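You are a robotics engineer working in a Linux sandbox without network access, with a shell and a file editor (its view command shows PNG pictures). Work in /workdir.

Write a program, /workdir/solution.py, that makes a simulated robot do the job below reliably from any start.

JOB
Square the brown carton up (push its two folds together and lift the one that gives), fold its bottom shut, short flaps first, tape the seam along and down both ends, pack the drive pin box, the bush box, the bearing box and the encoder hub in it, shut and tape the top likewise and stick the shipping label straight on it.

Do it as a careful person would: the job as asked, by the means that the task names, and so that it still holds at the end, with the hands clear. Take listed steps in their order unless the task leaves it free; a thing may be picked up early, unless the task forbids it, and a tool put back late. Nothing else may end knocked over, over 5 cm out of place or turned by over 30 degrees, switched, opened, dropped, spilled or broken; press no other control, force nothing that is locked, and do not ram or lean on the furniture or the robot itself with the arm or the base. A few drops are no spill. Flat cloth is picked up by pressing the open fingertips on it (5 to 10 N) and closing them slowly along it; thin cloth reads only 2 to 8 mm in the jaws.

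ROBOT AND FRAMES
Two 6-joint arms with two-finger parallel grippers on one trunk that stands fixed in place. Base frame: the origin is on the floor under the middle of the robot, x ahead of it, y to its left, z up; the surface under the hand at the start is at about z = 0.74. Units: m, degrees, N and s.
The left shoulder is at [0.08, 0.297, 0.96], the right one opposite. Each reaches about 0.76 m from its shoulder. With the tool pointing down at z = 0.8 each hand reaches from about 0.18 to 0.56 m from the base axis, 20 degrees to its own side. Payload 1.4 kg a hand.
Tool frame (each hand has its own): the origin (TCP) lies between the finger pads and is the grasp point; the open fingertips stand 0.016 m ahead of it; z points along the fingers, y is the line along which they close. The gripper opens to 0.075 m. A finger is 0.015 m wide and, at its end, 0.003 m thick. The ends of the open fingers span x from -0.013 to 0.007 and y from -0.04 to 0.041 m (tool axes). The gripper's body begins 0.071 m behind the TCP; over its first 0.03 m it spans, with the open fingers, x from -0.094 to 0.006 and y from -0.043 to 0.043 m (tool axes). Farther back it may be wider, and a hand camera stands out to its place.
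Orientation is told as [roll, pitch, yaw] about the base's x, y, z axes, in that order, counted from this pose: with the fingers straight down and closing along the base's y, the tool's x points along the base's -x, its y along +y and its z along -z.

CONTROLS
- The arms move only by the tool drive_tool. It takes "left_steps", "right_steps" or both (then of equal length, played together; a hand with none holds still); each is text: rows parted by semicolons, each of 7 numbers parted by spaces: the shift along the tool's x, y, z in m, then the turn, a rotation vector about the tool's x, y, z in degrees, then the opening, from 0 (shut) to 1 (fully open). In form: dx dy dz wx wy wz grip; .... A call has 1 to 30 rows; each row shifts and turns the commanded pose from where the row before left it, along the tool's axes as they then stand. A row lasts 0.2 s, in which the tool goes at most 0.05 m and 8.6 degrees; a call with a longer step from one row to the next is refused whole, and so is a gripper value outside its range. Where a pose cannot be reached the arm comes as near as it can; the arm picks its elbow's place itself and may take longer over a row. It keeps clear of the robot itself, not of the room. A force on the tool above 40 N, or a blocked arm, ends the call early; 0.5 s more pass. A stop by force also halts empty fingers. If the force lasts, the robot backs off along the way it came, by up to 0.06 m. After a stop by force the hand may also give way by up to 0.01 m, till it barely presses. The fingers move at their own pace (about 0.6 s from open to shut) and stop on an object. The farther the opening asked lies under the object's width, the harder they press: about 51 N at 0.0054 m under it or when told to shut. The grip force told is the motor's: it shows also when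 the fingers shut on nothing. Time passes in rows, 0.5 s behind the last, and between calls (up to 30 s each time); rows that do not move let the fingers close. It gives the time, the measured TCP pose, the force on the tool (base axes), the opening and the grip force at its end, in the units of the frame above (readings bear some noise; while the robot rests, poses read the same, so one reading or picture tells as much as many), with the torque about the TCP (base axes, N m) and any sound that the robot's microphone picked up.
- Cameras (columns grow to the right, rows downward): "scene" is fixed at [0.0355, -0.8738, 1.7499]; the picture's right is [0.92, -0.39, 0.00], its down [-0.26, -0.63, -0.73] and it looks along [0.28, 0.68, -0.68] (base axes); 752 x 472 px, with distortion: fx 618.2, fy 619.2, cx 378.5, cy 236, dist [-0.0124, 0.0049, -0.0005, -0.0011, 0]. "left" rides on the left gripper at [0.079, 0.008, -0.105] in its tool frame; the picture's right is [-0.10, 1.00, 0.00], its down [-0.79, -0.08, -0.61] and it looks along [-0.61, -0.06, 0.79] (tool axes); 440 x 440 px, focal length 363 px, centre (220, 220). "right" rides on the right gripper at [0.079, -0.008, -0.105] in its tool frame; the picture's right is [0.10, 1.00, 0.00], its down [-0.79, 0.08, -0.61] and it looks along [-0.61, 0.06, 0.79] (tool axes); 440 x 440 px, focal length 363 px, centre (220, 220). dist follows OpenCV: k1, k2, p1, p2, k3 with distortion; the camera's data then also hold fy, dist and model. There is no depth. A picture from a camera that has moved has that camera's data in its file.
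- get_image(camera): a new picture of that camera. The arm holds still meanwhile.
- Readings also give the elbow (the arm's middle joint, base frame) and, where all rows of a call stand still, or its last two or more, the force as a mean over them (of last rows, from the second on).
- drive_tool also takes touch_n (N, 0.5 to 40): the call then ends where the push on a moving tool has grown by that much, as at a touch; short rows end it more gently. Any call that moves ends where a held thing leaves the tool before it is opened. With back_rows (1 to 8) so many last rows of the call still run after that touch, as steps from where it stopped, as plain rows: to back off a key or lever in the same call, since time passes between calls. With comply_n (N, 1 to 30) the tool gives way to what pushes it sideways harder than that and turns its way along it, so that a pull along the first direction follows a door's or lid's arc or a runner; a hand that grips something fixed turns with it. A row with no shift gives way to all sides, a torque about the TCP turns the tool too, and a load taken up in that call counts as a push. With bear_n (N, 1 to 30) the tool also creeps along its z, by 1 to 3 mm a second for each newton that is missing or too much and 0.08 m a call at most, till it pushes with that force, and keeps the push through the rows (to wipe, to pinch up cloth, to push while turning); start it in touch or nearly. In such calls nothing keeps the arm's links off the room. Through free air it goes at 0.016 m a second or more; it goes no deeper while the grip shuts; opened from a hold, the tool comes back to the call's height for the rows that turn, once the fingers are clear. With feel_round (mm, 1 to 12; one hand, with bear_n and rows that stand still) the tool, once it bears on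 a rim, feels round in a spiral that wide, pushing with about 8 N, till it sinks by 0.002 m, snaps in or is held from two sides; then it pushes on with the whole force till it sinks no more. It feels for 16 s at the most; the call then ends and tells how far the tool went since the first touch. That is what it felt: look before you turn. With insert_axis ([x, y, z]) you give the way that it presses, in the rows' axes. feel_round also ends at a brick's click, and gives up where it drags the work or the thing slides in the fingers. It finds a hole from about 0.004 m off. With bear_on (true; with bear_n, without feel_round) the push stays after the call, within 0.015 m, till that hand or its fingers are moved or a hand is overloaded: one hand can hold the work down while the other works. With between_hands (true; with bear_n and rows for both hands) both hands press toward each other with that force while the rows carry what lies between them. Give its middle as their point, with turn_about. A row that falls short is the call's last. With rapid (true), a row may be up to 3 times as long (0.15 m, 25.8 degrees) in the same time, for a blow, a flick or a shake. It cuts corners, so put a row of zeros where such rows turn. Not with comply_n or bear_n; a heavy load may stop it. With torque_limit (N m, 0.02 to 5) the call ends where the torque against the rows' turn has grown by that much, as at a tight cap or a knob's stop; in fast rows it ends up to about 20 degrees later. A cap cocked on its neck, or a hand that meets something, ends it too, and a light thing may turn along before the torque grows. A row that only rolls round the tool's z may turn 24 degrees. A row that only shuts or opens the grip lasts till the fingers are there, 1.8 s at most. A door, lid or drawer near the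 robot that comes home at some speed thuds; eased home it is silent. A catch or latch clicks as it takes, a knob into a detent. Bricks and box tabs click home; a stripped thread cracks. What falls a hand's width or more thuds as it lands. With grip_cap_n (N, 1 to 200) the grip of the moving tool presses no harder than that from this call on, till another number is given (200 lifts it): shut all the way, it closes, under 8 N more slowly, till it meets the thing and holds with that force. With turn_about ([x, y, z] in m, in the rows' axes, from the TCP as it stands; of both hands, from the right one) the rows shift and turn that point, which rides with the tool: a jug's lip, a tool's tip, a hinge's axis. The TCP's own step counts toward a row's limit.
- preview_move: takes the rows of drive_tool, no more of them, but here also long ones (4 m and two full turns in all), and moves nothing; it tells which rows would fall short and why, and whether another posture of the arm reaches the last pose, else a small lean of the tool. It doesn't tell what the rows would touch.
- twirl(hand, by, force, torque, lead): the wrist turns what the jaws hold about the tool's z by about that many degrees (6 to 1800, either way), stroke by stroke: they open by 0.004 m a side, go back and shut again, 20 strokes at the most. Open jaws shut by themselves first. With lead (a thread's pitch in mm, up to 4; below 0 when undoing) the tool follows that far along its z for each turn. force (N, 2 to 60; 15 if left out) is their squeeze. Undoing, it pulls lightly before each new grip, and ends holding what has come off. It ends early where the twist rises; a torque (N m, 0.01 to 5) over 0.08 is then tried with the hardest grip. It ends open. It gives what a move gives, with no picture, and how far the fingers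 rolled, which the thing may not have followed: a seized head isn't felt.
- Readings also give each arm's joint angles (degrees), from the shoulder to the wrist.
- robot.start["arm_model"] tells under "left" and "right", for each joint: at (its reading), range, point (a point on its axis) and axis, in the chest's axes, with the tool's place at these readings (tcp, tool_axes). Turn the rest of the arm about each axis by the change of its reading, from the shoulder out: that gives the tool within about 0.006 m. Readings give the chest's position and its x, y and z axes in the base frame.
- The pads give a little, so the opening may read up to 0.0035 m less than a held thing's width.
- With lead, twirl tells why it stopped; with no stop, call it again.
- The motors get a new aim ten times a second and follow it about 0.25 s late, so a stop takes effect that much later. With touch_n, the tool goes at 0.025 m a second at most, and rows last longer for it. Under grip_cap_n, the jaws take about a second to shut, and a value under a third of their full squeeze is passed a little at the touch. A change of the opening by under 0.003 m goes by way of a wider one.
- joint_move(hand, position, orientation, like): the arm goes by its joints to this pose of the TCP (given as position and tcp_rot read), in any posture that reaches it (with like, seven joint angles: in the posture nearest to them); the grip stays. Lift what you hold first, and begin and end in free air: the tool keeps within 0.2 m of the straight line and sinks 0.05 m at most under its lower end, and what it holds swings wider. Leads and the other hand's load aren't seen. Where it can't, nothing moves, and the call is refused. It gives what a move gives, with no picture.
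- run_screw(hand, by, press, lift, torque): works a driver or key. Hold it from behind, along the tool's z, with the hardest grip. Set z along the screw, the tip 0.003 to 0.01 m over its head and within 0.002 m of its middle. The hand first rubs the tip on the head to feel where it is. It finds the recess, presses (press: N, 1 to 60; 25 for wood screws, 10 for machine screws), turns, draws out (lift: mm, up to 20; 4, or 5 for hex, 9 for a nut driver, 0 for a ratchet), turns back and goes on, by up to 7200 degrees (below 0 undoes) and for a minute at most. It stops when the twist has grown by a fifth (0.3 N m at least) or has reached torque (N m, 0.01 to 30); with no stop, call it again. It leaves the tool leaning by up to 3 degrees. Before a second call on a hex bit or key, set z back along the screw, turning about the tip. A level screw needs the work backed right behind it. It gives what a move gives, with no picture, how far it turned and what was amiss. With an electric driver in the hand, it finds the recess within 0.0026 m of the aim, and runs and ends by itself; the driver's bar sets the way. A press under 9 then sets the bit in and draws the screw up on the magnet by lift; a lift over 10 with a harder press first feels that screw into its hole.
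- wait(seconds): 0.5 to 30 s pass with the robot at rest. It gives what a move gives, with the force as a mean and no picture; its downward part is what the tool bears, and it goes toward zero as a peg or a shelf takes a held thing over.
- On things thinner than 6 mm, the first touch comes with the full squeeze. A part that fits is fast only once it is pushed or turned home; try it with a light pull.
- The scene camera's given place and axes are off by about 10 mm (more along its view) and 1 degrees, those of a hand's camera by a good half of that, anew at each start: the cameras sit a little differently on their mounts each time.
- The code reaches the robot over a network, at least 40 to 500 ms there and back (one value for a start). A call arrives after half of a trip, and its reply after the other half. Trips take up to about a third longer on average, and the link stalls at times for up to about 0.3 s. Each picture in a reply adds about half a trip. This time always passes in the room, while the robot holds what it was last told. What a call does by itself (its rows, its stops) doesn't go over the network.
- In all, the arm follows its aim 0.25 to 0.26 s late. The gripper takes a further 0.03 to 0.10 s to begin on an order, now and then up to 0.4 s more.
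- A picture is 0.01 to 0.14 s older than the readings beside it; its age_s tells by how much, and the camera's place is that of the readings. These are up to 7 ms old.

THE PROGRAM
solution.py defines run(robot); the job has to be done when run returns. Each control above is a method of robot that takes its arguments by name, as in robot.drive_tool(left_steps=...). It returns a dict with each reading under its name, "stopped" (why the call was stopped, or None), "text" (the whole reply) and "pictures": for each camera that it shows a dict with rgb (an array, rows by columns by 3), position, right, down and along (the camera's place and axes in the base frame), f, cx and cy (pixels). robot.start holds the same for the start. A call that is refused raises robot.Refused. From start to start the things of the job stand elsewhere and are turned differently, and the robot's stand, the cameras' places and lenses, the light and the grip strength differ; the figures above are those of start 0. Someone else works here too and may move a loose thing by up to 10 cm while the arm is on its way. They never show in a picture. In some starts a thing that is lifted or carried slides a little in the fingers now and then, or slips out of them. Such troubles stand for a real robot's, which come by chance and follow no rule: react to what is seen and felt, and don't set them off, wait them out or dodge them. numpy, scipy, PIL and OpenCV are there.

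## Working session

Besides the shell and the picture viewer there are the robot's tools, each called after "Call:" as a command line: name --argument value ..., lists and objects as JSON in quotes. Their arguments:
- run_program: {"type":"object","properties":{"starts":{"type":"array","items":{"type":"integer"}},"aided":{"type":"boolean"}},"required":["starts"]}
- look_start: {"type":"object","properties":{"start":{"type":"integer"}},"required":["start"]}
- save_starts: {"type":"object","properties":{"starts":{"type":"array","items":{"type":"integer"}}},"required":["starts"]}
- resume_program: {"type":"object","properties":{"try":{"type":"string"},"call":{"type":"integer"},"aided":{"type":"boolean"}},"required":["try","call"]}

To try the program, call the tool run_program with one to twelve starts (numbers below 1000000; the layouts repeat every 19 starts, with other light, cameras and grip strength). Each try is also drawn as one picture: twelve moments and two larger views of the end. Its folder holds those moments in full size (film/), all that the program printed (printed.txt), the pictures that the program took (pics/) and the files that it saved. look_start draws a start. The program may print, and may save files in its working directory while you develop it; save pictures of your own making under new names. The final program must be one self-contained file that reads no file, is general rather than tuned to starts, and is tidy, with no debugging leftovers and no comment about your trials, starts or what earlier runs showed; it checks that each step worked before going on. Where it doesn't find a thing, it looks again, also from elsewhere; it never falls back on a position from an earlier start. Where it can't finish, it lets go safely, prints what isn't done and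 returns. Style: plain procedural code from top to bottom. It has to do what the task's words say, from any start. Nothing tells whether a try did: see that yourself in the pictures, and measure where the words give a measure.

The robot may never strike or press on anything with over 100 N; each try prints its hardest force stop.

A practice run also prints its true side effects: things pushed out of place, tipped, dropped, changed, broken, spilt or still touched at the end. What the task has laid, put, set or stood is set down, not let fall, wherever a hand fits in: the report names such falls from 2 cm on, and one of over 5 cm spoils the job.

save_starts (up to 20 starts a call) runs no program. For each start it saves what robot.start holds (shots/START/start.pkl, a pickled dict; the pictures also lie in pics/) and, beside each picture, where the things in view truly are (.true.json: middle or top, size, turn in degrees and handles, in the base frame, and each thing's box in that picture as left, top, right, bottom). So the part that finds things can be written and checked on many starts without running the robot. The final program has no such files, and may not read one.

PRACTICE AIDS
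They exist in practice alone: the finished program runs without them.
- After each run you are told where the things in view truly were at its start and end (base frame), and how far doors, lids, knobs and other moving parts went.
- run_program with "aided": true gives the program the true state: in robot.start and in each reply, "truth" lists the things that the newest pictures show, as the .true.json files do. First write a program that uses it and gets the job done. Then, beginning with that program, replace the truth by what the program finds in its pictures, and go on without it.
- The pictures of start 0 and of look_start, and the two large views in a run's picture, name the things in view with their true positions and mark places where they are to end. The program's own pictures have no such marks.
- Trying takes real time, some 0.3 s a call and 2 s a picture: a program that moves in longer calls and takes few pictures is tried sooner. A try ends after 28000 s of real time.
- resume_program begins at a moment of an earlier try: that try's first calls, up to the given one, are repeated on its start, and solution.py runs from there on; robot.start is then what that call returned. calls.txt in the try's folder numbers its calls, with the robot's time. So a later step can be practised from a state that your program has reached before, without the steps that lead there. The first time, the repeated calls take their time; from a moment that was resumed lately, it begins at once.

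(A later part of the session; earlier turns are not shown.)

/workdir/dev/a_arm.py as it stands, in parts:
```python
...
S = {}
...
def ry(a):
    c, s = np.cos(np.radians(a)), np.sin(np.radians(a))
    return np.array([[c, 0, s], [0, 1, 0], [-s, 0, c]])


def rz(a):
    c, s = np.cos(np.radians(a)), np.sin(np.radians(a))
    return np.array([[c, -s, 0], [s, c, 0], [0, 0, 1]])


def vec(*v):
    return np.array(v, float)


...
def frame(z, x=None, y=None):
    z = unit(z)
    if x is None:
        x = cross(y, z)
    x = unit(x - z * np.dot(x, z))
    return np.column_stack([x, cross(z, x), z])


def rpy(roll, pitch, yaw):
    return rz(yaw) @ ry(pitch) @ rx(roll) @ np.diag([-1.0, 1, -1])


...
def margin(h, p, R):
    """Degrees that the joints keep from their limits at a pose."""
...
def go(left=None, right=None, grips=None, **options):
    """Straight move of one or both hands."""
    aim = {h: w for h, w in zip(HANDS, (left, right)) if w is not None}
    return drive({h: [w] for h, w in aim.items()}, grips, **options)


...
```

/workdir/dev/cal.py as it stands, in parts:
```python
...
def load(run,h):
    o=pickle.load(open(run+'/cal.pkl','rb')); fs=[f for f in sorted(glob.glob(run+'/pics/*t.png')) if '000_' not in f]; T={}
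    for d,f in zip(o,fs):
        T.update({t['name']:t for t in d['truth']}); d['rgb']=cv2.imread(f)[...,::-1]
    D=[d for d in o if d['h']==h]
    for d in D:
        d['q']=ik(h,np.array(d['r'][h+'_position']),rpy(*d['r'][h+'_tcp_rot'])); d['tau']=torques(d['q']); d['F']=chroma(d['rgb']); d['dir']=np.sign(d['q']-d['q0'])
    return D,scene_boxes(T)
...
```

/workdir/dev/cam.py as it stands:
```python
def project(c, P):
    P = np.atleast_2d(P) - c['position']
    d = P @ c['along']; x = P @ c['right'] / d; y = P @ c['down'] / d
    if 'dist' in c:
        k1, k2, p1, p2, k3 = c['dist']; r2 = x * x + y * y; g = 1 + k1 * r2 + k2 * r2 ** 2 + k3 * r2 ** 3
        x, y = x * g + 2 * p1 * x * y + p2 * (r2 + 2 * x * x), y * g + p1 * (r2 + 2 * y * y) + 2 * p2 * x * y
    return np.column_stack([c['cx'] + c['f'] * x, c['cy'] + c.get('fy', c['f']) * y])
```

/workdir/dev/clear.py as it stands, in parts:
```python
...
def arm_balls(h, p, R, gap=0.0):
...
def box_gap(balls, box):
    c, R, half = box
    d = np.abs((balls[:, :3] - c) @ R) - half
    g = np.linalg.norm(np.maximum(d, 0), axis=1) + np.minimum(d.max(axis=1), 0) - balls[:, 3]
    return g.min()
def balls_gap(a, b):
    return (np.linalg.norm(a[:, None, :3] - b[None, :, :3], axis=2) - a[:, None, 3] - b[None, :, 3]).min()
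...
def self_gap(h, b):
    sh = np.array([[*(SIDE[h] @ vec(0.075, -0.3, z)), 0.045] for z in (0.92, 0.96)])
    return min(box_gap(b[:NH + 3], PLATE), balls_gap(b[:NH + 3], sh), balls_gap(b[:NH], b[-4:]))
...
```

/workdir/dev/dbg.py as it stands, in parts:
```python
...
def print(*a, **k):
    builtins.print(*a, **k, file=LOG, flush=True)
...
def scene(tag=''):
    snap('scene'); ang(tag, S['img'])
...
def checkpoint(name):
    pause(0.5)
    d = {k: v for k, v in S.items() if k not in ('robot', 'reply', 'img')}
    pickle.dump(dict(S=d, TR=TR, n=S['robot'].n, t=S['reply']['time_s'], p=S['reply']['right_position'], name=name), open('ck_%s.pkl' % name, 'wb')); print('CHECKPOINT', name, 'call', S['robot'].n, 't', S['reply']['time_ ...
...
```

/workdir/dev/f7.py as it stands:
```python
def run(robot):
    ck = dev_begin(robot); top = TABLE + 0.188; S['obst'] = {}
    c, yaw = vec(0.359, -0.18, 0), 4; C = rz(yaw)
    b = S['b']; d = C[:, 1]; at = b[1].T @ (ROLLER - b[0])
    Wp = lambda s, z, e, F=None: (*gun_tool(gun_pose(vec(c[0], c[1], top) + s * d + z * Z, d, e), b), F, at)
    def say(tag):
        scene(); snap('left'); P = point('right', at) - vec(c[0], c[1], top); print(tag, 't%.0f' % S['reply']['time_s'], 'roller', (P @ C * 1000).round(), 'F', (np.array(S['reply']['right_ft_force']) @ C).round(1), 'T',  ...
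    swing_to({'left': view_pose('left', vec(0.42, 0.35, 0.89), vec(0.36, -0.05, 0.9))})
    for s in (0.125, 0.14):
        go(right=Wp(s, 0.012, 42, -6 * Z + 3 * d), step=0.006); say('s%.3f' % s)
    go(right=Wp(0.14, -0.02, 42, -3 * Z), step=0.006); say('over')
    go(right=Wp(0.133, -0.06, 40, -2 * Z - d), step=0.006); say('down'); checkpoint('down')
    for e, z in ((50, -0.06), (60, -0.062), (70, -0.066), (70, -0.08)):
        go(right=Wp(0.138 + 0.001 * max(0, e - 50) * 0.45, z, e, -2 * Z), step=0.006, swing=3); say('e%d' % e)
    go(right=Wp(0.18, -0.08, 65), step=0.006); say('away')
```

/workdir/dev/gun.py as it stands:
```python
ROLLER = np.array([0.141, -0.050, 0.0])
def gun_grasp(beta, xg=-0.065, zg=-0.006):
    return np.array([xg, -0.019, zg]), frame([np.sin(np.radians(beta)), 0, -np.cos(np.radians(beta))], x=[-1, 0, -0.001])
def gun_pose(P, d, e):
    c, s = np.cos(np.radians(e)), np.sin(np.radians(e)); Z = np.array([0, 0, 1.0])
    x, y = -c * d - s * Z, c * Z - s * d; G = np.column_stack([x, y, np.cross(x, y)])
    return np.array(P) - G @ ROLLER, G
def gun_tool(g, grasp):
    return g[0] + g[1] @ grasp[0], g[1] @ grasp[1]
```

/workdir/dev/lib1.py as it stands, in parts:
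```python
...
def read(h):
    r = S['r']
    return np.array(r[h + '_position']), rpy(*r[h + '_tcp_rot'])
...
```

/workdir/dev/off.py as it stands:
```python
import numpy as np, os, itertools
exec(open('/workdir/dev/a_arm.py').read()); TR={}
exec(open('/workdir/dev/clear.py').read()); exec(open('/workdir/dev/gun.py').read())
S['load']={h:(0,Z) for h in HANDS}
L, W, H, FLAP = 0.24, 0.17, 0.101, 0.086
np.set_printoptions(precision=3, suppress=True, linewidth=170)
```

Call:
resume_program --try "029_start16" --call 99 --aided true

```text
start 16: the program ran to its end; ended at 185 s after 29 calls; force stops 0; side effects: spares gun is still touched; picture: runs/030_start16/film.png
truly, at the start (base frame, m): brown carton middle [0.375, -0.115, 0.742], turned -90.0 degrees; drive pin box middle [0.316, 0.285, 0.755], turned 128.0 degrees; brown carton inside top [0.33, -0.115, 0.828], turned -90.0 degrees; bush box middle [0.241, 0.154, 0.755], turned -159.0 degrees; bearing box middle [0.274, 0.041, 0.75], turned -92.0 degrees; encoder hub middle [0.36, 0.08, 0.753], turned -90.0 degrees; shipping label middle [0.49, 0.13, 0.815], turned -90.0 degrees; brown carton front bottom flap middle [0.281, -0.115, 0.742], turned to 0.0 degrees (shut 90.0, open 0.0); brown carton left bottom flap middle [0.285, -0.08, 0.749], turned to 0.0 degrees (shut 90.0, open 0.0); brown carton left wall middle [0.375, -0.08, 0.749], turned to 2.0 degrees (shut 90.0, open 0.0); brown carton back bottom flap middle [0.281, -0.285, 0.752], turned to 0.0 degrees (shut 90.0, open 0.0); brown carton back wall middle [0.375, -0.285, 0.752], turned to 178.0 degrees (shut 90.0, open 0.0); brown carton left top flap middle [0.465, -0.08, 0.749], turned to 0.0 degrees (shut 90.0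, open 0.0); brown carton front top flap middle [0.469, -0.115, 0.742], turned to 0.0 degrees (shut 90.0, open 0.0); label feeder middle [0.516, 0.13, 0.777], turned -90.0 degrees; brown carton right bottom flap middle [0.285, -0.32, 0.745], turned to -0.0 degrees (shut 90.0, open 0.0)
truly, at the end (base frame, m): brown carton middle [0.274, -0.221, 0.876], turned -87.0 degrees; drive pin box middle [0.316, 0.285, 0.755], turned 128.0 degrees; brown carton inside top [0.36, -0.216, 0.921], turned -87.0 degrees; bush box middle [0.241, 0.154, 0.755], turned -159.0 degrees; bearing box middle [0.274, 0.041, 0.75], turned -92.0 degrees; encoder hub middle [0.36, 0.08, 0.753], turned -90.0 degrees; shipping label middle [0.49, 0.13, 0.815], turned -90.0 degrees; red tape gun middle [0.351, 0.016, 0.994], turned -85.0 degrees; label feeder middle [0.516, 0.13, 0.777], turned -90.0 degrees; brown carton left wall middle [0.354, -0.093, 0.876], turned to 90.9 degrees (shut 90.0, open 0.0); brown carton left bottom flap middle [0.357, -0.136, 0.922], turned to 91.5 degrees (shut 90.0, open 0.0); brown carton left top flap middle [0.354, -0.093, 0.787], turned to 0.0 degrees (shut 90.0, open 0.0); brown carton back bottom flap middle [0.404, -0.211, 0.927], turned to 90.3 degrees (shut 90.0, open 0.0); brown carton front bottom flap middle [0.317, -0.219, 0.927], turned to 90.3 degrees (shut 90.0, open 0.0); brown carton back wall middle [0.447, -0.209, 0.876], turned to 89.1 degrees (shut 90.0, open 0.0); brown carton right bottom flap middle [0.364, -0.293, 0.923], turned to 90.5 degrees (shut 90.0, open 0.0)
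truly, parts that move: brown carton front bottom flap turns from 90 (shut) to 0 (open) degrees: 0 at the start, 0 to 90.3 on the way, 90.3 at the end; brown carton left bottom flap turns from 90 (shut) to 0 (open) degrees: 0 at the start, 0 to 91.7 on the way, 91.5 at the end; brown carton left wall turns from 90 (shut) to 0 (open) degrees: 2 at the start, 2 to 90.9 on the way, 90.9 at the end; brown carton back bottom flap turns from 90 (shut) to 0 (open) degrees: 0 at the start, 0 to 90.4 on the way, 90.3 at the end; brown carton back wall turns from 90 (shut) to 0 (open) degrees: 178 at the start, 89.1 to 178 on the way, 89.1 at the end; brown carton left top flap turns from 90 (shut) to 0 (open) degrees: 0 at the start, 0 to 0 on the way, 0 at the end; brown carton front top flap turns from 90 (shut) to 0 (open) degrees: 0 at the start, -3.2 to 0.2 on the way, 0.2 at the end; brown carton right bottom flap turns from 90 (shut) to 0 (open) degrees: -0 at the start, -0 to 91.1 on the way, 90.5 at the end
```

```bash
cd /workdir; ./L 200 | sed 's/wall 9[0-9] bot.lrfb.//'; ./M 5 0.72 '1,20p' left
```

```text
RESUME ../029_start16/ck_far.pkl 0.03 158.3
      92,91,90,90 top ?,?,0,? ([0.272, -0.186, 0.876], -86.0, 90)
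s0.125 t165 roller [ -2. 205. -35.] F [-0.7 -5.2 -5.6] T [0.26, 0.0, 0.01] gap 0.0218
  >> call 104 heard: snap
      92,91,90,90 top 0,?,?,? ([0.272, -0.186, 0.876], -86.0, 90)
s0.140 t167 roller [ -3. 223. -38.] F [-0.5 -6.4 -5. ] T [0.27, 0.0, -0.05] gap 0.0218
      92,91,90,90 top 0,?,?,? ([0.272, -0.186, 0.876], -86.0, 90)
over t169 roller [ -7. 162. -47.] F [-0.5  5.4 -3.3] T [0.36, 0.05, 0.0] gap 0.0218
      92,91,90,90 top 0,?,?,? ([0.272, -0.187, 0.876], -86.0, 90)
down t172 roller [ -5. 140. -72.] F [-0.2 -3.5 -4.9] T [0.32, 0.1, 0.05] gap 0.0218
CHECKPOINT down call 113 t 173.5
      92,91,90,90 top 0,?,?,? ([0.272, -0.188, 0.876], -86.0, 90)
e50 t175 roller [ -1. 142. -66.] F [ 0.3  4.8 -2.9] T [0.2, -0.04, -0.04] gap 0.0218
      92,91,90,90 top 0,?,?,? ([0.272, -0.192, 0.876], -86.0, 90)
e60 t177 roller [  0. 145. -66.] F [ 0.5  5.  -2.7] T [0.24, -0.01, -0.01] gap 0.0218
      92,91,90,90 top 0,?,?,? ([0.273, -0.209, 0.876], -87.0, 90)
e70 t180 roller [ -2. 144. -69.] F [ 0.6  3.6 -3.7] T [0.17, -0.01, -0.01] gap 0.0218
      92,91,90,90 top 0,?,?,? ([0.274, -0.221, 0.876], -87.0, 90)
e70 t182 roller [ -3. 145. -83.] F [-0.   2.5 -2.5] T [0.11, -0.02, -0.06] gap 0.0218
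      92,90,90,90 top 0,?,?,? ([0.274, -0.221, 0.876], -87.0, 90)
away t184 roller [  0. 183. -83.] F [ 0.1 -3.4 -5.1] T [0.26, 0.04, 0.07] gap 0.0218
```

View /workdir/v/a.png

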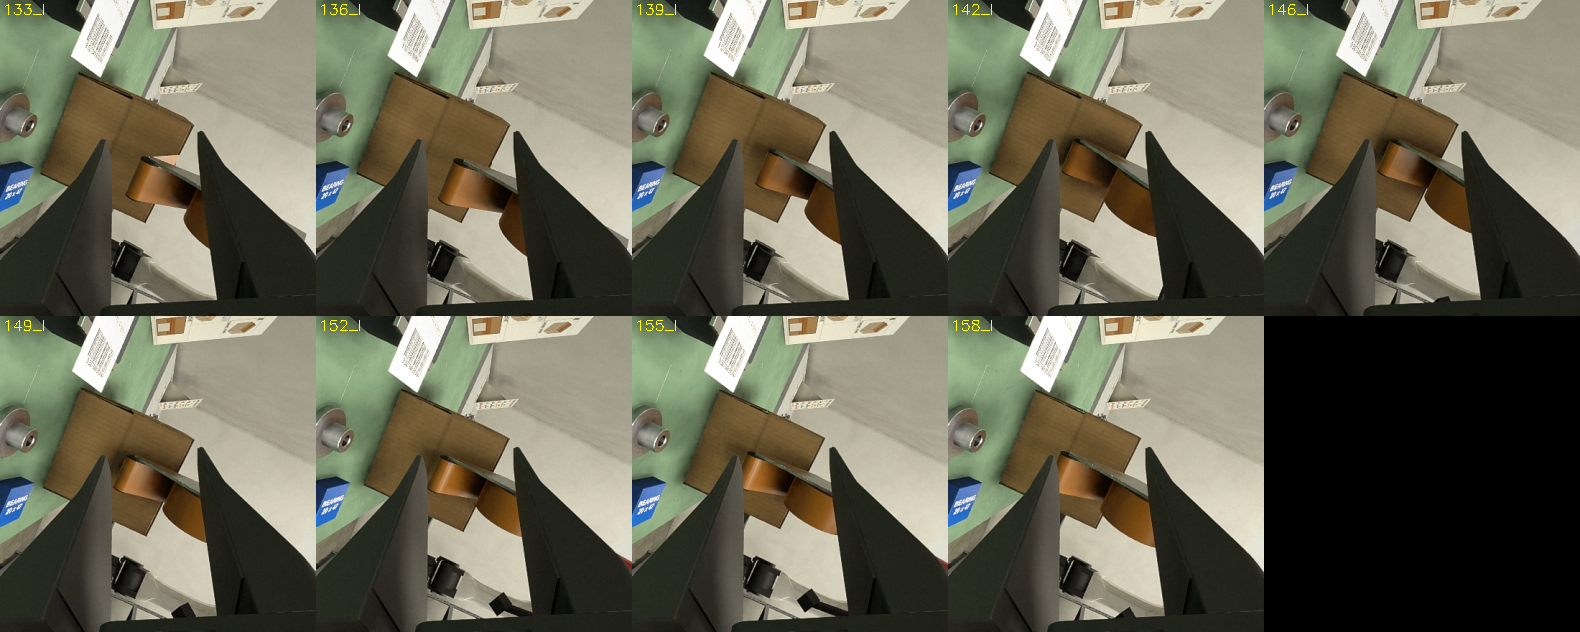

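```bash
cd /workdir; python3 - <<'E'
import cv2,numpy as np,glob
P='runs/030_start16/pics/'
fs=sorted(glob.glob(P+'*scene.png')); fl=sorted(glob.glob(P+'*left.png'))
a=[cv2.resize(cv2.imread(f)[90:310,60:280],(520,520),interpolation=cv2.INTER_CUBIC) for f in (fl[0],fl[1],fl[-1])]
a=[np.clip(i*1.5,0,255).astype(np.uint8) for i in a]
b=[cv2.resize(cv2.imread(f)[70:230,280:440],(520,520),interpolation=cv2.INTER_CUBIC) for f in (fs[0],fs[1],fs[-1])]
cv2.imwrite('v/a.png',np.vstack([np.hstack(a),np.hstack(b)]))
E
```

```text
(no output)
```

View /workdir/v/a.png

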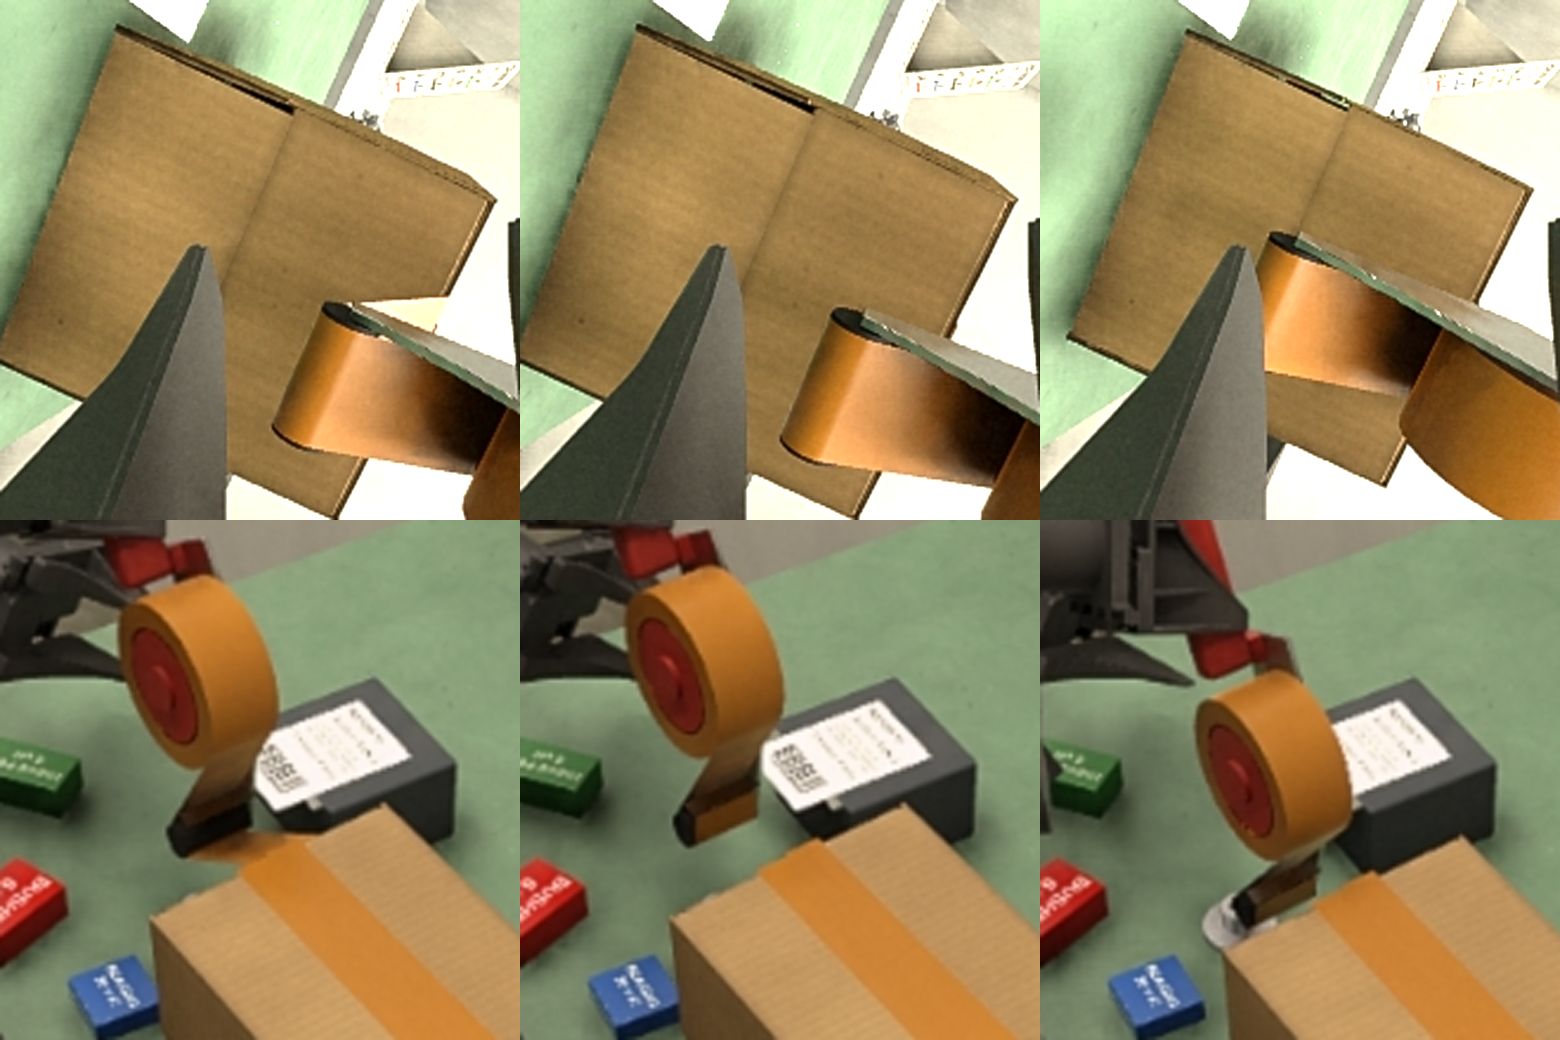

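```bash
cd /workdir; python3 - <<'E'
s=open('dev/f7.py').read()
i=s.index("    for s in (0.125, 0.14)")
s=s[:i]+'''    go(right=Wp(0.116, 0.013, 40, -2 * Z), step=0.006); say('light')
    go(right=Wp(0.127, 0.011, 40, -1 * Z), step=0.004); say('a')
    go(right=Wp(0.136, 0.006, 40, -0.3 * Z), step=0.004); say('b')
    go(right=Wp(0.136, -0.005, 38), step=0.004); say('c')
    go(right=Wp(0.130, -0.02, 36), step=0.004); say('d')
    go(right=Wp(0.126, -0.06, 36), step=0.006); say('down'); checkpoint('down')
    go(right=Wp(0.15, -0.065, 36), step=0.006); say('off')
    for e, z in ((50, -0.07), (65, -0.08), (65, -0.1)):
        go(right=Wp(0.15, z, e), step=0.006, swing=3); say('e%d' % e)
    go(right=Wp(0.18, 0.04, 50), step=0.01); say('away')
'''
open('dev/f7.py','w').write(s)
E
./mk.sh dev/a_arm.py dev/dbg.py dev/clear.py dev/gun.py dev/p1.py dev/p2.py dev/f7.py; ./D 16 runs/029_start16/ck_far.pkl
```

```text
MARGIN right [0.345 0.102 1.138] None
Traceback (most recent call last):
  File "/workdir/solution.py", line 268, in go
    return drive({h: [w] for h, w in aim.items()}, grips, **options)
  File "/workdir/solution.py", line 321, in drive
    ok = _drive(paths, *a, **k)
  File "/workdir/solution.py", line 232, in drive
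    aim = {h: order(h, *w) for h, w in zip(paths, points)}
              ~~~~~^^^^^^^
  File "/workdir/solution.py", line 203, in order
    raise Failed('a pose is out of reach of the %s arm' % h)
<run_path>.Failed: a pose is out of reach of the right arm
```

```bash
cd /workdir; sed -i 's/Wp(0.18, 0.04, 50)/Wp(0.16, 0.02, 70)/' dev/f7.py; ./mk.sh dev/a_arm.py dev/dbg.py dev/clear.py dev/gun.py dev/p1.py dev/p2.py dev/f7.py; ./D 16 runs/029_start16/ck_far.pkl
```

```text
dry ok t=36
```

Call:
resume_program --try "029_start16" --call 99 --aided true

```text
start 16: the program ran to its end; ended at 192 s after 35 calls; force stops 0; side effects: spares gun is still touched; picture: runs/031_start16/film.png
truly, at the start (base frame, m): brown carton middle [0.375, -0.115, 0.742], turned -90.0 degrees; drive pin box middle [0.316, 0.285, 0.755], turned 128.0 degrees; brown carton inside top [0.33, -0.115, 0.828], turned -90.0 degrees; bush box middle [0.241, 0.154, 0.755], turned -159.0 degrees; bearing box middle [0.274, 0.041, 0.75], turned -92.0 degrees; encoder hub middle [0.36, 0.08, 0.753], turned -90.0 degrees; shipping label middle [0.49, 0.13, 0.815], turned -90.0 degrees; brown carton front bottom flap middle [0.281, -0.115, 0.742], turned to 0.0 degrees (shut 90.0, open 0.0); brown carton left bottom flap middle [0.285, -0.08, 0.749], turned to 0.0 degrees (shut 90.0, open 0.0); brown carton left wall middle [0.375, -0.08, 0.749], turned to 2.0 degrees (shut 90.0, open 0.0); brown carton back bottom flap middle [0.281, -0.285, 0.752], turned to 0.0 degrees (shut 90.0, open 0.0); brown carton back wall middle [0.375, -0.285, 0.752], turned to 178.0 degrees (shut 90.0, open 0.0); brown carton left top flap middle [0.465, -0.08, 0.749], turned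 to 0.0 degrees (shut 90.0, open 0.0); brown carton front top flap middle [0.469, -0.115, 0.742], turned to 0.0 degrees (shut 90.0, open 0.0); label feeder middle [0.516, 0.13, 0.777], turned -90.0 degrees; brown carton right bottom flap middle [0.285, -0.32, 0.745], turned to -0.0 degrees (shut 90.0, open 0.0)
truly, at the end (base frame, m): brown carton middle [0.274, -0.217, 0.876], turned -86.0 degrees; drive pin box middle [0.316, 0.285, 0.755], turned 128.0 degrees; brown carton inside top [0.361, -0.212, 0.921], turned -86.0 degrees; bush box middle [0.241, 0.154, 0.755], turned -159.0 degrees; bearing box middle [0.274, 0.041, 0.75], turned -92.0 degrees; encoder hub middle [0.36, 0.08, 0.753], turned -90.0 degrees; shipping label middle [0.49, 0.13, 0.815], turned -90.0 degrees; red tape gun middle [0.353, -0.018, 1.096], turned -82.0 degrees; label feeder middle [0.516, 0.13, 0.777], turned -90.0 degrees; brown carton left bottom flap middle [0.356, -0.132, 0.922], turned to 91.2 degrees (shut 90.0, open 0.0); brown carton left wall middle [0.353, -0.089, 0.876], turned to 90.9 degrees (shut 90.0, open 0.0); brown carton back bottom flap middle [0.404, -0.206, 0.927], turned to 90.2 degrees (shut 90.0, open 0.0); brown carton front bottom flap middle [0.317, -0.215, 0.927], turned to 90.3 degrees (shut 90.0, open 0.0); brown carton left top flap middle [0.353, -0.089, 0.787], turned to 0.0 degrees (shut 90.0, open 0.0); brown carton back wall middle [0.447, -0.204, 0.876], turned to 89.1 degrees (shut 90.0, open 0.0); brown carton right bottom flap middle [0.365, -0.289, 0.923], turned to 90.0 degrees (shut 90.0, open 0.0)
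truly, parts that move: brown carton front bottom flap turns from 90 (shut) to 0 (open) degrees: 0 at the start, 0 to 90.3 on the way, 90.3 at the end; brown carton left bottom flap turns from 90 (shut) to 0 (open) degrees: 0 at the start, 0 to 91.7 on the way, 91.2 at the end; brown carton left wall turns from 90 (shut) to 0 (open) degrees: 2 at the start, 2 to 90.9 on the way, 90.9 at the end; brown carton back bottom flap turns from 90 (shut) to 0 (open) degrees: 0 at the start, 0 to 90.4 on the way, 90.2 at the end; brown carton back wall turns from 90 (shut) to 0 (open) degrees: 178 at the start, 89.1 to 178 on the way, 89.1 at the end; brown carton left top flap turns from 90 (shut) to 0 (open) degrees: 0 at the start, 0 to 0 on the way, 0 at the end; brown carton front top flap turns from 90 (shut) to 0 (open) degrees: 0 at the start, 0 to 0.3 on the way, 0.3 at the end; brown carton right bottom flap turns from 90 (shut) to 0 (open) degrees: -0 at the start, -0 to 91.1 on the way, 90 at the end
```

```bash
cd /workdir; ./L 200 | sed 's/wall 9[0-9] bot.lrfb.//'; cat > /tmp/m2.py <<'E'
import cv2,numpy as np,glob,sys
P=sorted(glob.glob('runs/*/'))[-1]+'pics/'
fs=sorted(glob.glob(P+'*scene.png')); fl=sorted(glob.glob(P+'*left.png'))
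k=[int(v) for v in sys.argv[1:]]
a=[np.clip(cv2.resize(cv2.imread(fl[i])[90:310,60:280],(380,380),interpolation=cv2.INTER_CUBIC)*1.4,0,255).astype(np.uint8) for i in k]
b=[cv2.resize(cv2.imread(fs[i])[70:230,280:440],(380,380),interpolation=cv2.INTER_CUBIC) for i in k]
cv2.imwrite('v/a.png',np.vstack([np.hstack(a),np.hstack(b)]))
E
python3 /tmp/m2.py 4 6 9 10
```

```text
RESUME ../029_start16/ck_far.pkl 0.03 158.3
      92,91,90,90 top ?,?,0,? ([0.271, -0.186, 0.876], -86.0, 90)
light t166 roller [ -0. 113.  13.] F [-0.2  4.5  0.5] T [-0.03, 0.08, 0.04] gap 0.0218
      92,91,90,90 top 0,?,?,? ([0.271, -0.186, 0.876], -86.0, 90)
a t168 roller [  2. 133.   8.] F [-0.5 -5.  -5.9] T [0.31, -0.04, 0.04] gap 0.0218
      92,91,90,90 top 0,?,?,? ([0.271, -0.186, 0.876], -86.0, 90)
b t169 roller [  0. 138.   3.] F [ 0.7 -5.2 -6.2] T [0.34, 0.0, 0.01] gap 0.0218
      92,91,90,90 top 0,?,?,? ([0.272, -0.188, 0.876], -86.0, 90)
c t171 roller [ -2. 138.  -7.] F [-0.3 -0.7 -3. ] T [0.33, 0.11, 0.02] gap 0.0218
      92,91,90,90 top 0,?,?,? ([0.272, -0.192, 0.876], -86.0, 90)
d t174 roller [ -2. 133. -27.] F [-0.   2.7 -2.8] T [0.42, 0.09, 0.0] gap 0.0218
      92,?,90,90 top 0,?,?,2 ([0.273, -0.198, 0.876], -86.0, 90)
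down t176 roller [ -2. 127. -66.] F [ 0.  -0.8 -5.1] T [0.39, 0.07, 0.02] gap 0.0218
CHECKPOINT down call 119 t 178.0
      91,?,90,90 top 0,?,?,2 ([0.273, -0.198, 0.876], -86.0, 90)
off t180 roller [ -2. 152. -68.] F [ 1.1 -3.5 -5.3] T [0.36, 0.06, 0.01] gap 0.0218
      91,90,90,90 top 0,?,?,? ([0.273, -0.198, 0.876], -86.0, 90)
e50 t182 roller [  1. 141. -67.] F [ 0.1  4.4 -3.8] T [0.23, -0.02, -0.01] gap 0.0218
      91,90,90,90 top 0,?,?,? ([0.274, -0.208, 0.876], -87.0, 90)
e65 t185 roller [  2. 144. -80.] F [ 0.6  3.7 -3.9] T [0.19, 0.0, -0.04] gap 0.0218
  >> call 129 heard: snap
      91,90,90,90 top 0,?,?,? ([0.274, -0.217, 0.876], -86.0, 90)
e65 t187 roller [  1. 145. -96.] F [-0.6  1.  -1.9] T [0.15, -0.03, -0.02] gap 0.0218
      91,90,90,90 top 0,?,?,? ([0.274, -0.217, 0.876], -86.0, 90)
away t191 roller [  7. 160.  20.] F [-0.6  0.  -4.8] T [0.23, -0.03, -0.02] gap 0.0218
```

View /workdir/v/a.png

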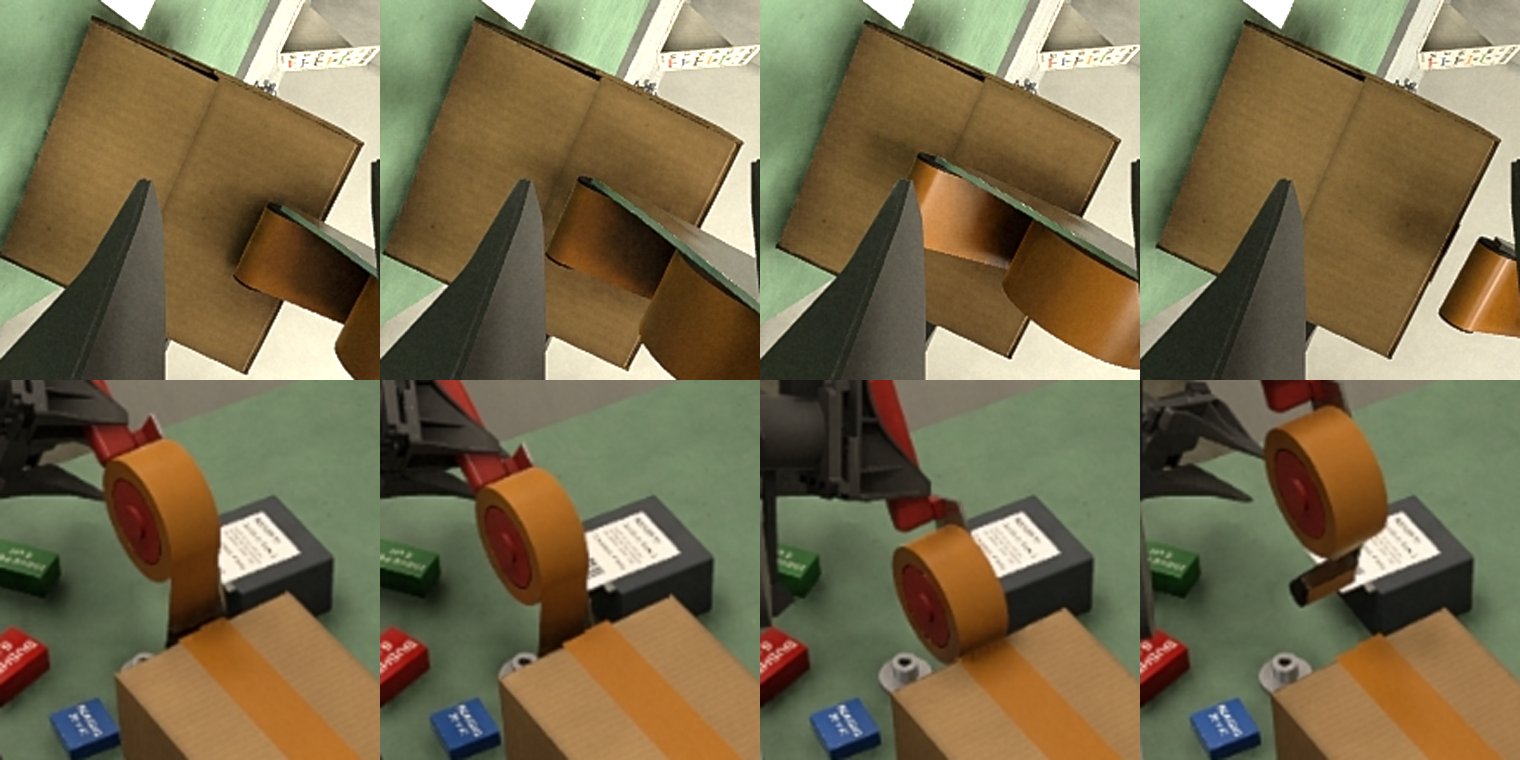

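```bash
cd /workdir
cat > /tmp/s.py <<'E'
exec(open('/workdir/dev/off.py').read())
import sys
from multiprocessing import Pool
S['load']={'left':(0,Z),'right':(3.9,Z)}
def job(a):
    c,yaw,top,beta,e=a
    rng=np.random.default_rng(0)
    b = gun_grasp(beta, -0.055); b = (b[0], b[1] @ rz(180)); S['b']=b
    C=rz(yaw); d=C[:,1]; n=C[:,0]; o=vec(*c,top)
    RB=[]; mr=99; sg=1
    for s,z in [(.136,0.005),(.136,-.05)]:
        w=gun_tool(gun_pose(o+s*d+z*Z,d,e),b); mr=min(mr,margin('right',*w))
        if mr<0: return a,'right unreachable'
        RB.append(arm_balls('right',*w,.022)); sg=min(sg,self_gap('right',RB[-1]))
    RB=np.vstack(RB)
    def score(x):
        u,s,az,el,ro=x
        if abs(u)>.075 or abs(s)>.11 or el<15: return -1
        z=rz(az)@vec(np.cos(np.radians(el)),0,-np.sin(np.radians(el)))
        R=frame(z,x=rz(az)@vec(np.sin(np.radians(el)),0,np.cos(np.radians(el))))@rz(ro)
        p=o+u*n+s*d-R@vec(0,0,.016)+.003*Z
        m=margin('left',p,R)
        if m<6: return -.5+m/1000
        B=arm_balls('left',p,R)
        return min(balls_gap(B,RB), 3*box_gap(B[np.r_[8:14,16:30,38:44,46:len(B)]],(o-.05*Z,C,vec(.089,.124,.05)))+.04, (B[:,2]-B[:,3]).min()-.82+.04)
    res=[]
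    for k in range(2500):
        x=vec(rng.uniform(-.075,.075),rng.uniform(-.11,.11),rng.uniform(-150,0),rng.uniform(15,90),rng.uniform(-180,180)); res.append((score(x),x))
    res.sort(key=lambda r:-r[0]); out=[]
    for v,x in res[:4]:
        for k in range(300):
            y=x+rng.normal(size=5)*vec(.01,.01,5,4,8)*rng.random(); w=score(y)
            if w>v: v,x=w,y
        out.append((round(v,3),x.round(3).tolist()))
    v,x=max(out)
    return a,'mr %.0f self %.3f gap %.3f'%(mr,sg,v),x[:2],np.round(x[2:])
jobs=[(c,yaw,top,beta,e) for c,yaw in [((.37,-.22),4),((.40,-.2),20),((.41,-.2),35),((.42,-.2),50)] for top in (.928,.841) for beta in (20,) for e in (25,42)]
with Pool(os.cpu_count()) as P:
    for r in P.map(job,jobs): print(*r)
E
nproc; OMP_NUM_THREADS=1 timeout 550 python3 /tmp/s.py
```

```text
2
((0.37, -0.22), 4, 0.928, 20, 25) mr 9 self 0.099 gap -0.004 [-0.072, 0.099] [-18.  15. 130.]
((0.37, -0.22), 4, 0.928, 20, 42) mr 16 self 0.124 gap 0.024 [-0.01, -0.104] [-33.  26. -75.]
((0.37, -0.22), 4, 0.841, 20, 25) mr 9 self 0.050 gap 0.014 [-0.041, -0.082] [-19.  15. -69.]
((0.37, -0.22), 4, 0.841, 20, 42) mr 15 self 0.077 gap 0.016 [-0.043, -0.094] [-25.  26. -48.]
((0.4, -0.2), 20, 0.928, 20, 25) mr 14 self 0.075 gap 0.010 [0.074, 0.109] [-94.  24.  32.]
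((0.4, -0.2), 20, 0.928, 20, 42) mr 23 self 0.109 gap 0.032 [0.075, 0.109] [-118.   17.   14.]
((0.4, -0.2), 20, 0.841, 20, 25) mr 13 self 0.017 gap 0.013 [0.075, 0.108] [-106.   28.   33.]
((0.4, -0.2), 20, 0.841, 20, 42) mr 22 self 0.053 gap 0.041 [0.075, 0.107] [-97.  24. 112.]
((0.41, -0.2), 35, 0.928, 20, 25) mr 19 self 0.058 gap 0.066 [0.075, 0.066] [-99.  16. 176.]
((0.41, -0.2), 35, 0.928, 20, 42) mr 30 self 0.096 gap 0.068 [0.073, 0.059] [-102.   15.  173.]
((0.41, -0.2), 35, 0.841, 20, 25) mr 19 self 0.001 gap 0.060 [0.074, 0.073] [-101.   42.  115.]
((0.41, -0.2), 35, 0.841, 20, 42) mr 29 self 0.028 gap 0.060 [0.074, 0.072] [-100.   37.  115.]
((0.42, -0.2), 50, 0.928, 20, 25) mr 24 self 0.055 gap 0.114 [0.075, -0.0] [-104.   26. -190.]
((0.42, -0.2), 50, 0.928, 20, 42) mr 29 self 0.093 gap 0.113 [0.075, -0.006] [-99.  26. 163.]
((0.42, -0.2), 50, 0.841, 20, 25) mr 18 self -0.022 gap 0.063 [0.069, -0.009] [-25.  71.  90.]
((0.42, -0.2), 50, 0.841, 20, 42) mr 14 self 0.018 gap 0.062 [0.069, -0.083] [-56.  48.  90.]
```

```bash
cd /workdir
cat > /tmp/s3.py <<'E'
exec(open('/workdir/dev/off.py').read())
OUT={'left':1,'right':-1}
def left(c,yaw,a,dip):
    C=rz(yaw); R=C@ry(a)@frame(vec(0,-np.cos(np.radians(dip)),-np.sin(np.radians(dip))),y=X)
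    return c+.124*C[:,1]-R@vec(-.01,0,.016),R
def right(c,yaw,a,roll,spin=0):
    C=rz(yaw); R=C@rpy(roll,a,0)@rz(spin)
    return c-.124*C[:,1]-R@vec(-.002,.003,.016),R
def clear(h,w,g):
    B=arm_balls(h,*w,g)
    return -1 if B is None else min(self_gap(h,B),(B[:,2]-B[:,3]).min()-.775+.02)
for xy in [(.37,-.2),(.41,-.22),(.41,-.26)]:
  for yaw in (0,15,30):
    out=[]
    for z0,z1 in [(.829,.877),(.877,.829),(.829,.795)]:
        traj=[(z0,0),(.915,10),(.915,45),(.915,80),(z1,90)]
        def ev(h,f,g):
            ws=[f(vec(*xy,z),t) for z,t in traj]; m=min(margin(h,*w) for w in ws)
            return m if m<0 else min(m,1000*min(clear(h,w,g) for w in ws))
        bl=max((ev('left',lambda c,t:left(c,yaw,a0+t,dip),.075),a0,dip) for a0 in range(-90,1,15) for dip in (20,28,36))
        br=max((ev('right',lambda c,t:right(c,yaw,a0+k*t,roll),0),a0,roll,k) for a0 in range(-80,-19,10) for roll in (30,45) for k in (1,))
        out.append('L%3.0f %s R%3.0f %s'%(bl[0],bl[1:],br[0],br[1:3]))
    print(xy,yaw,' | '.join(out))
E
OMP_NUM_THREADS=1 timeout 550 python3 /tmp/s3.py
```

```text
(0.37, -0.2) 0 L 23 (-45, 36) R  2 (-70, 30) | L 24 (-60, 36) R  7 (-80, 45) | L  9 (-60, 36) R  5 (-70, 30)
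(0.37, -0.2) 15 L 31 (-45, 36) R-11 (-80, 45) | L 31 (-45, 36) R  4 (-80, 30) | L  8 (-60, 36) R -7 (-70, 30)
(0.37, -0.2) 30 L 38 (-30, 36) R-15 (-80, 30) | L 36 (-45, 36) R-10 (-80, 30) | L  2 (-45, 36) R-10 (-80, 30)
(0.41, -0.22) 0 L 23 (-45, 36) R -3 (-80, 45) | L 29 (-60, 36) R  9 (-80, 30) | L  9 (-60, 36) R -3 (-70, 30)
(0.41, -0.22) 15 L 31 (-45, 36) R-13 (-80, 30) | L 32 (-45, 28) R -6 (-80, 30) | L  9 (-60, 36) R -6 (-80, 30)
(0.41, -0.22) 30 L 37 (-30, 36) R-99 (-20, 45) | L 37 (-60, 36) R-99 (-20, 45) | L  9 (-60, 36) R-99 (-20, 45)
(0.41, -0.26) 0 L 25 (-60, 36) R -1 (-80, 30) | L 33 (-60, 36) R  4 (-80, 30) | L  9 (-60, 36) R -8 (-80, 45)
(0.41, -0.26) 15 L 33 (-45, 36) R-99 (-20, 45) | L 36 (-60, 36) R-14 (-80, 30) | L 11 (-75, 36) R-14 (-80, 30)
(0.41, -0.26) 30 L 41 (-30, 36) R-99 (-20, 45) | L 37 (-60, 36) R-99 (-20, 45) | L  9 (-60, 36) R-99 (-20, 45)
```

```bash
cd /workdir; python3 - <<'E'
import json,glob
for n in range(19):
    T={}
    for f in glob.glob(f'shots/{n}/pics/*.true.json'):
        for t in json.load(open(f))['things']: T[t['name']]=t
    g=lambda k:('%4d %4d %4d'%(T[k]['centre'][0]*1000,T[k]['centre'][1]*1000,T[k]['yaw'])) if k in T else '   -    -    -'
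    print('%2d'%n,*['|'+g(k) for k in ('brown carton','red tape gun','drive pin box','bush box','bearing box','encoder hub','label feeder')])
E
cat /tmp/top.py
```

```text
 0 | 345  -48  -71 |   -    -    - | 302  175   -6 | 252  314 -110 | 332  352   -7 | 418  201 -116 | 533  148  -85
 1 | 339 -113  -86 |   -    -    - | 280  280  -60 | 232  178  -13 | 343  168 -177 | 298   72   71 | 508   68 -103
 2 | 375 -115  -90 |   -    -    - | 365  185  -93 | 272  239  -76 | 265  133   45 | 307   41   57 |   -    -    -
 3 |   -    -    - |   -    -    - | 607  274  180 | 414  202  102 | 325  144  -97 | 513  110    0 |   -    -    -
 4 | 344 -111  -66 |   -    -    - |   -    -    - | 284  253  103 | 275   72  -91 | 351   78  -77 | 536   89 -117
 5 | 350 -175 -102 |   -    -    - | 429  171   -9 | 339  250  -75 | 237   20 -173 | 315   25  169 | 545   46  -60
 6 | 384 -249  -76 |   -    -    - | 391  137   16 | 267  161   57 | 271  -69  -14 | 421  -30  110 |   -    -    -
 7 | 335 -154 -101 |   -    -    - | 315   97  -18 | 307  213 -120 | 194   76  -55 | 333  313 -102 | 510   76  -97
 8 | 405 -190  -88 |   -    -    - | 339  114   15 | 243   60 -100 | 299  212  -97 | 379   36  172 |   -    -    -
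 9 | 458 -188  -72 |   -    -    - | 495  177  110 | 348   96   70 | 334  -11   98 | 460   35  165 |   -    -    -
10 | 414 -123  -99 |   -    -    - | 398  229  159 | 234  122   27 | 245  219  171 | 398  132   67 | 516   80  -90
11 | 425 -165  -90 | 444 -563    5 | 442  144  158 |   -    -    - | 328   54   73 | 411   -7  113 | 566   80  -90
12 | 286 -189  -89 |   -    -    - | 279  271  -41 | 277  168  -98 | 198   64  -15 | 314   71 -139 | 487   67  -91
13 | 424 -209  -90 |   -    -    - | 512  146   87 | 343  150  -83 | 354    0   61 | 445    7   35 |   -    -    -
14 |   -    -    - |   -    -    - | 432  200  -73 | 315  151  154 | 340   44  -96 | 443   59   72 |   -    -    -
15 | 347 -217  -60 |   -    -    - |   -    -    - | 362   24  -17 | 267    2 -162 | 470   87   50 | 578  -78 -108
16 | 375 -115  -90 |   -    -    - | 316  285  128 | 241  154 -159 | 274   41  -92 | 360   80  -90 | 516  130  -90
17 | 411 -102  -86 |   -    -    - | 411  305  -95 | 275  236 -113 | 386  222    4 | 341  132   79 | 517  156  -99
18 |   -    -    - |   -    -    - | 242  100   23 | 253   10 -156 | 338   73  180 | 272  -81   15 |   -    -    -
import pickle,cv2,numpy as np
exec(open('/workdir/dev/cam.py').read())
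ims=[]
for s in range(19):
    c=pickle.load(open(f'/workdir/shots/{s}/start.pkl','rb'))['pictures']['scene']; res=0.0028
    xs=np.arange(0.82,0.1,-res); ys=np.arange(0.35,-0.72,-res); Yg,Xg=np.meshgrid(ys,xs)
    uv=project(c,np.column_stack([Xg.ravel(),Yg.ravel(),0*Xg.ravel()+.742])).astype(np.float32).reshape(*Xg.shape,2)
    im=cv2.remap(np.ascontiguousarray(c['rgb'][...,::-1]),uv[...,0],uv[...,1],cv2.INTER_LINEAR)
    px=lambda x,y:(int((0.35-y)/res),int((0.82-x)/res))
    cv2.rectangle(im,px(.38+.087,-.2+.122),px(.38-.087,-.2-.122),(255,255,0),1)
    for x in (.2,.3,.4,.5,.6):
        for y in np.arange(-.6,.31,.1): cv2.circle(im,px(x,y),1,(255,0,255),-1)
    cv2.putText(im,str(s),(3,15),0,.6,(0,255,255),2); ims.append(im)
ims.append(ims[0]*0)
cv2.imwrite('/workdir/v/a.png',np.vstack([np.hstack(ims[i:i+5]) for i in range(0,20,5)]))
```

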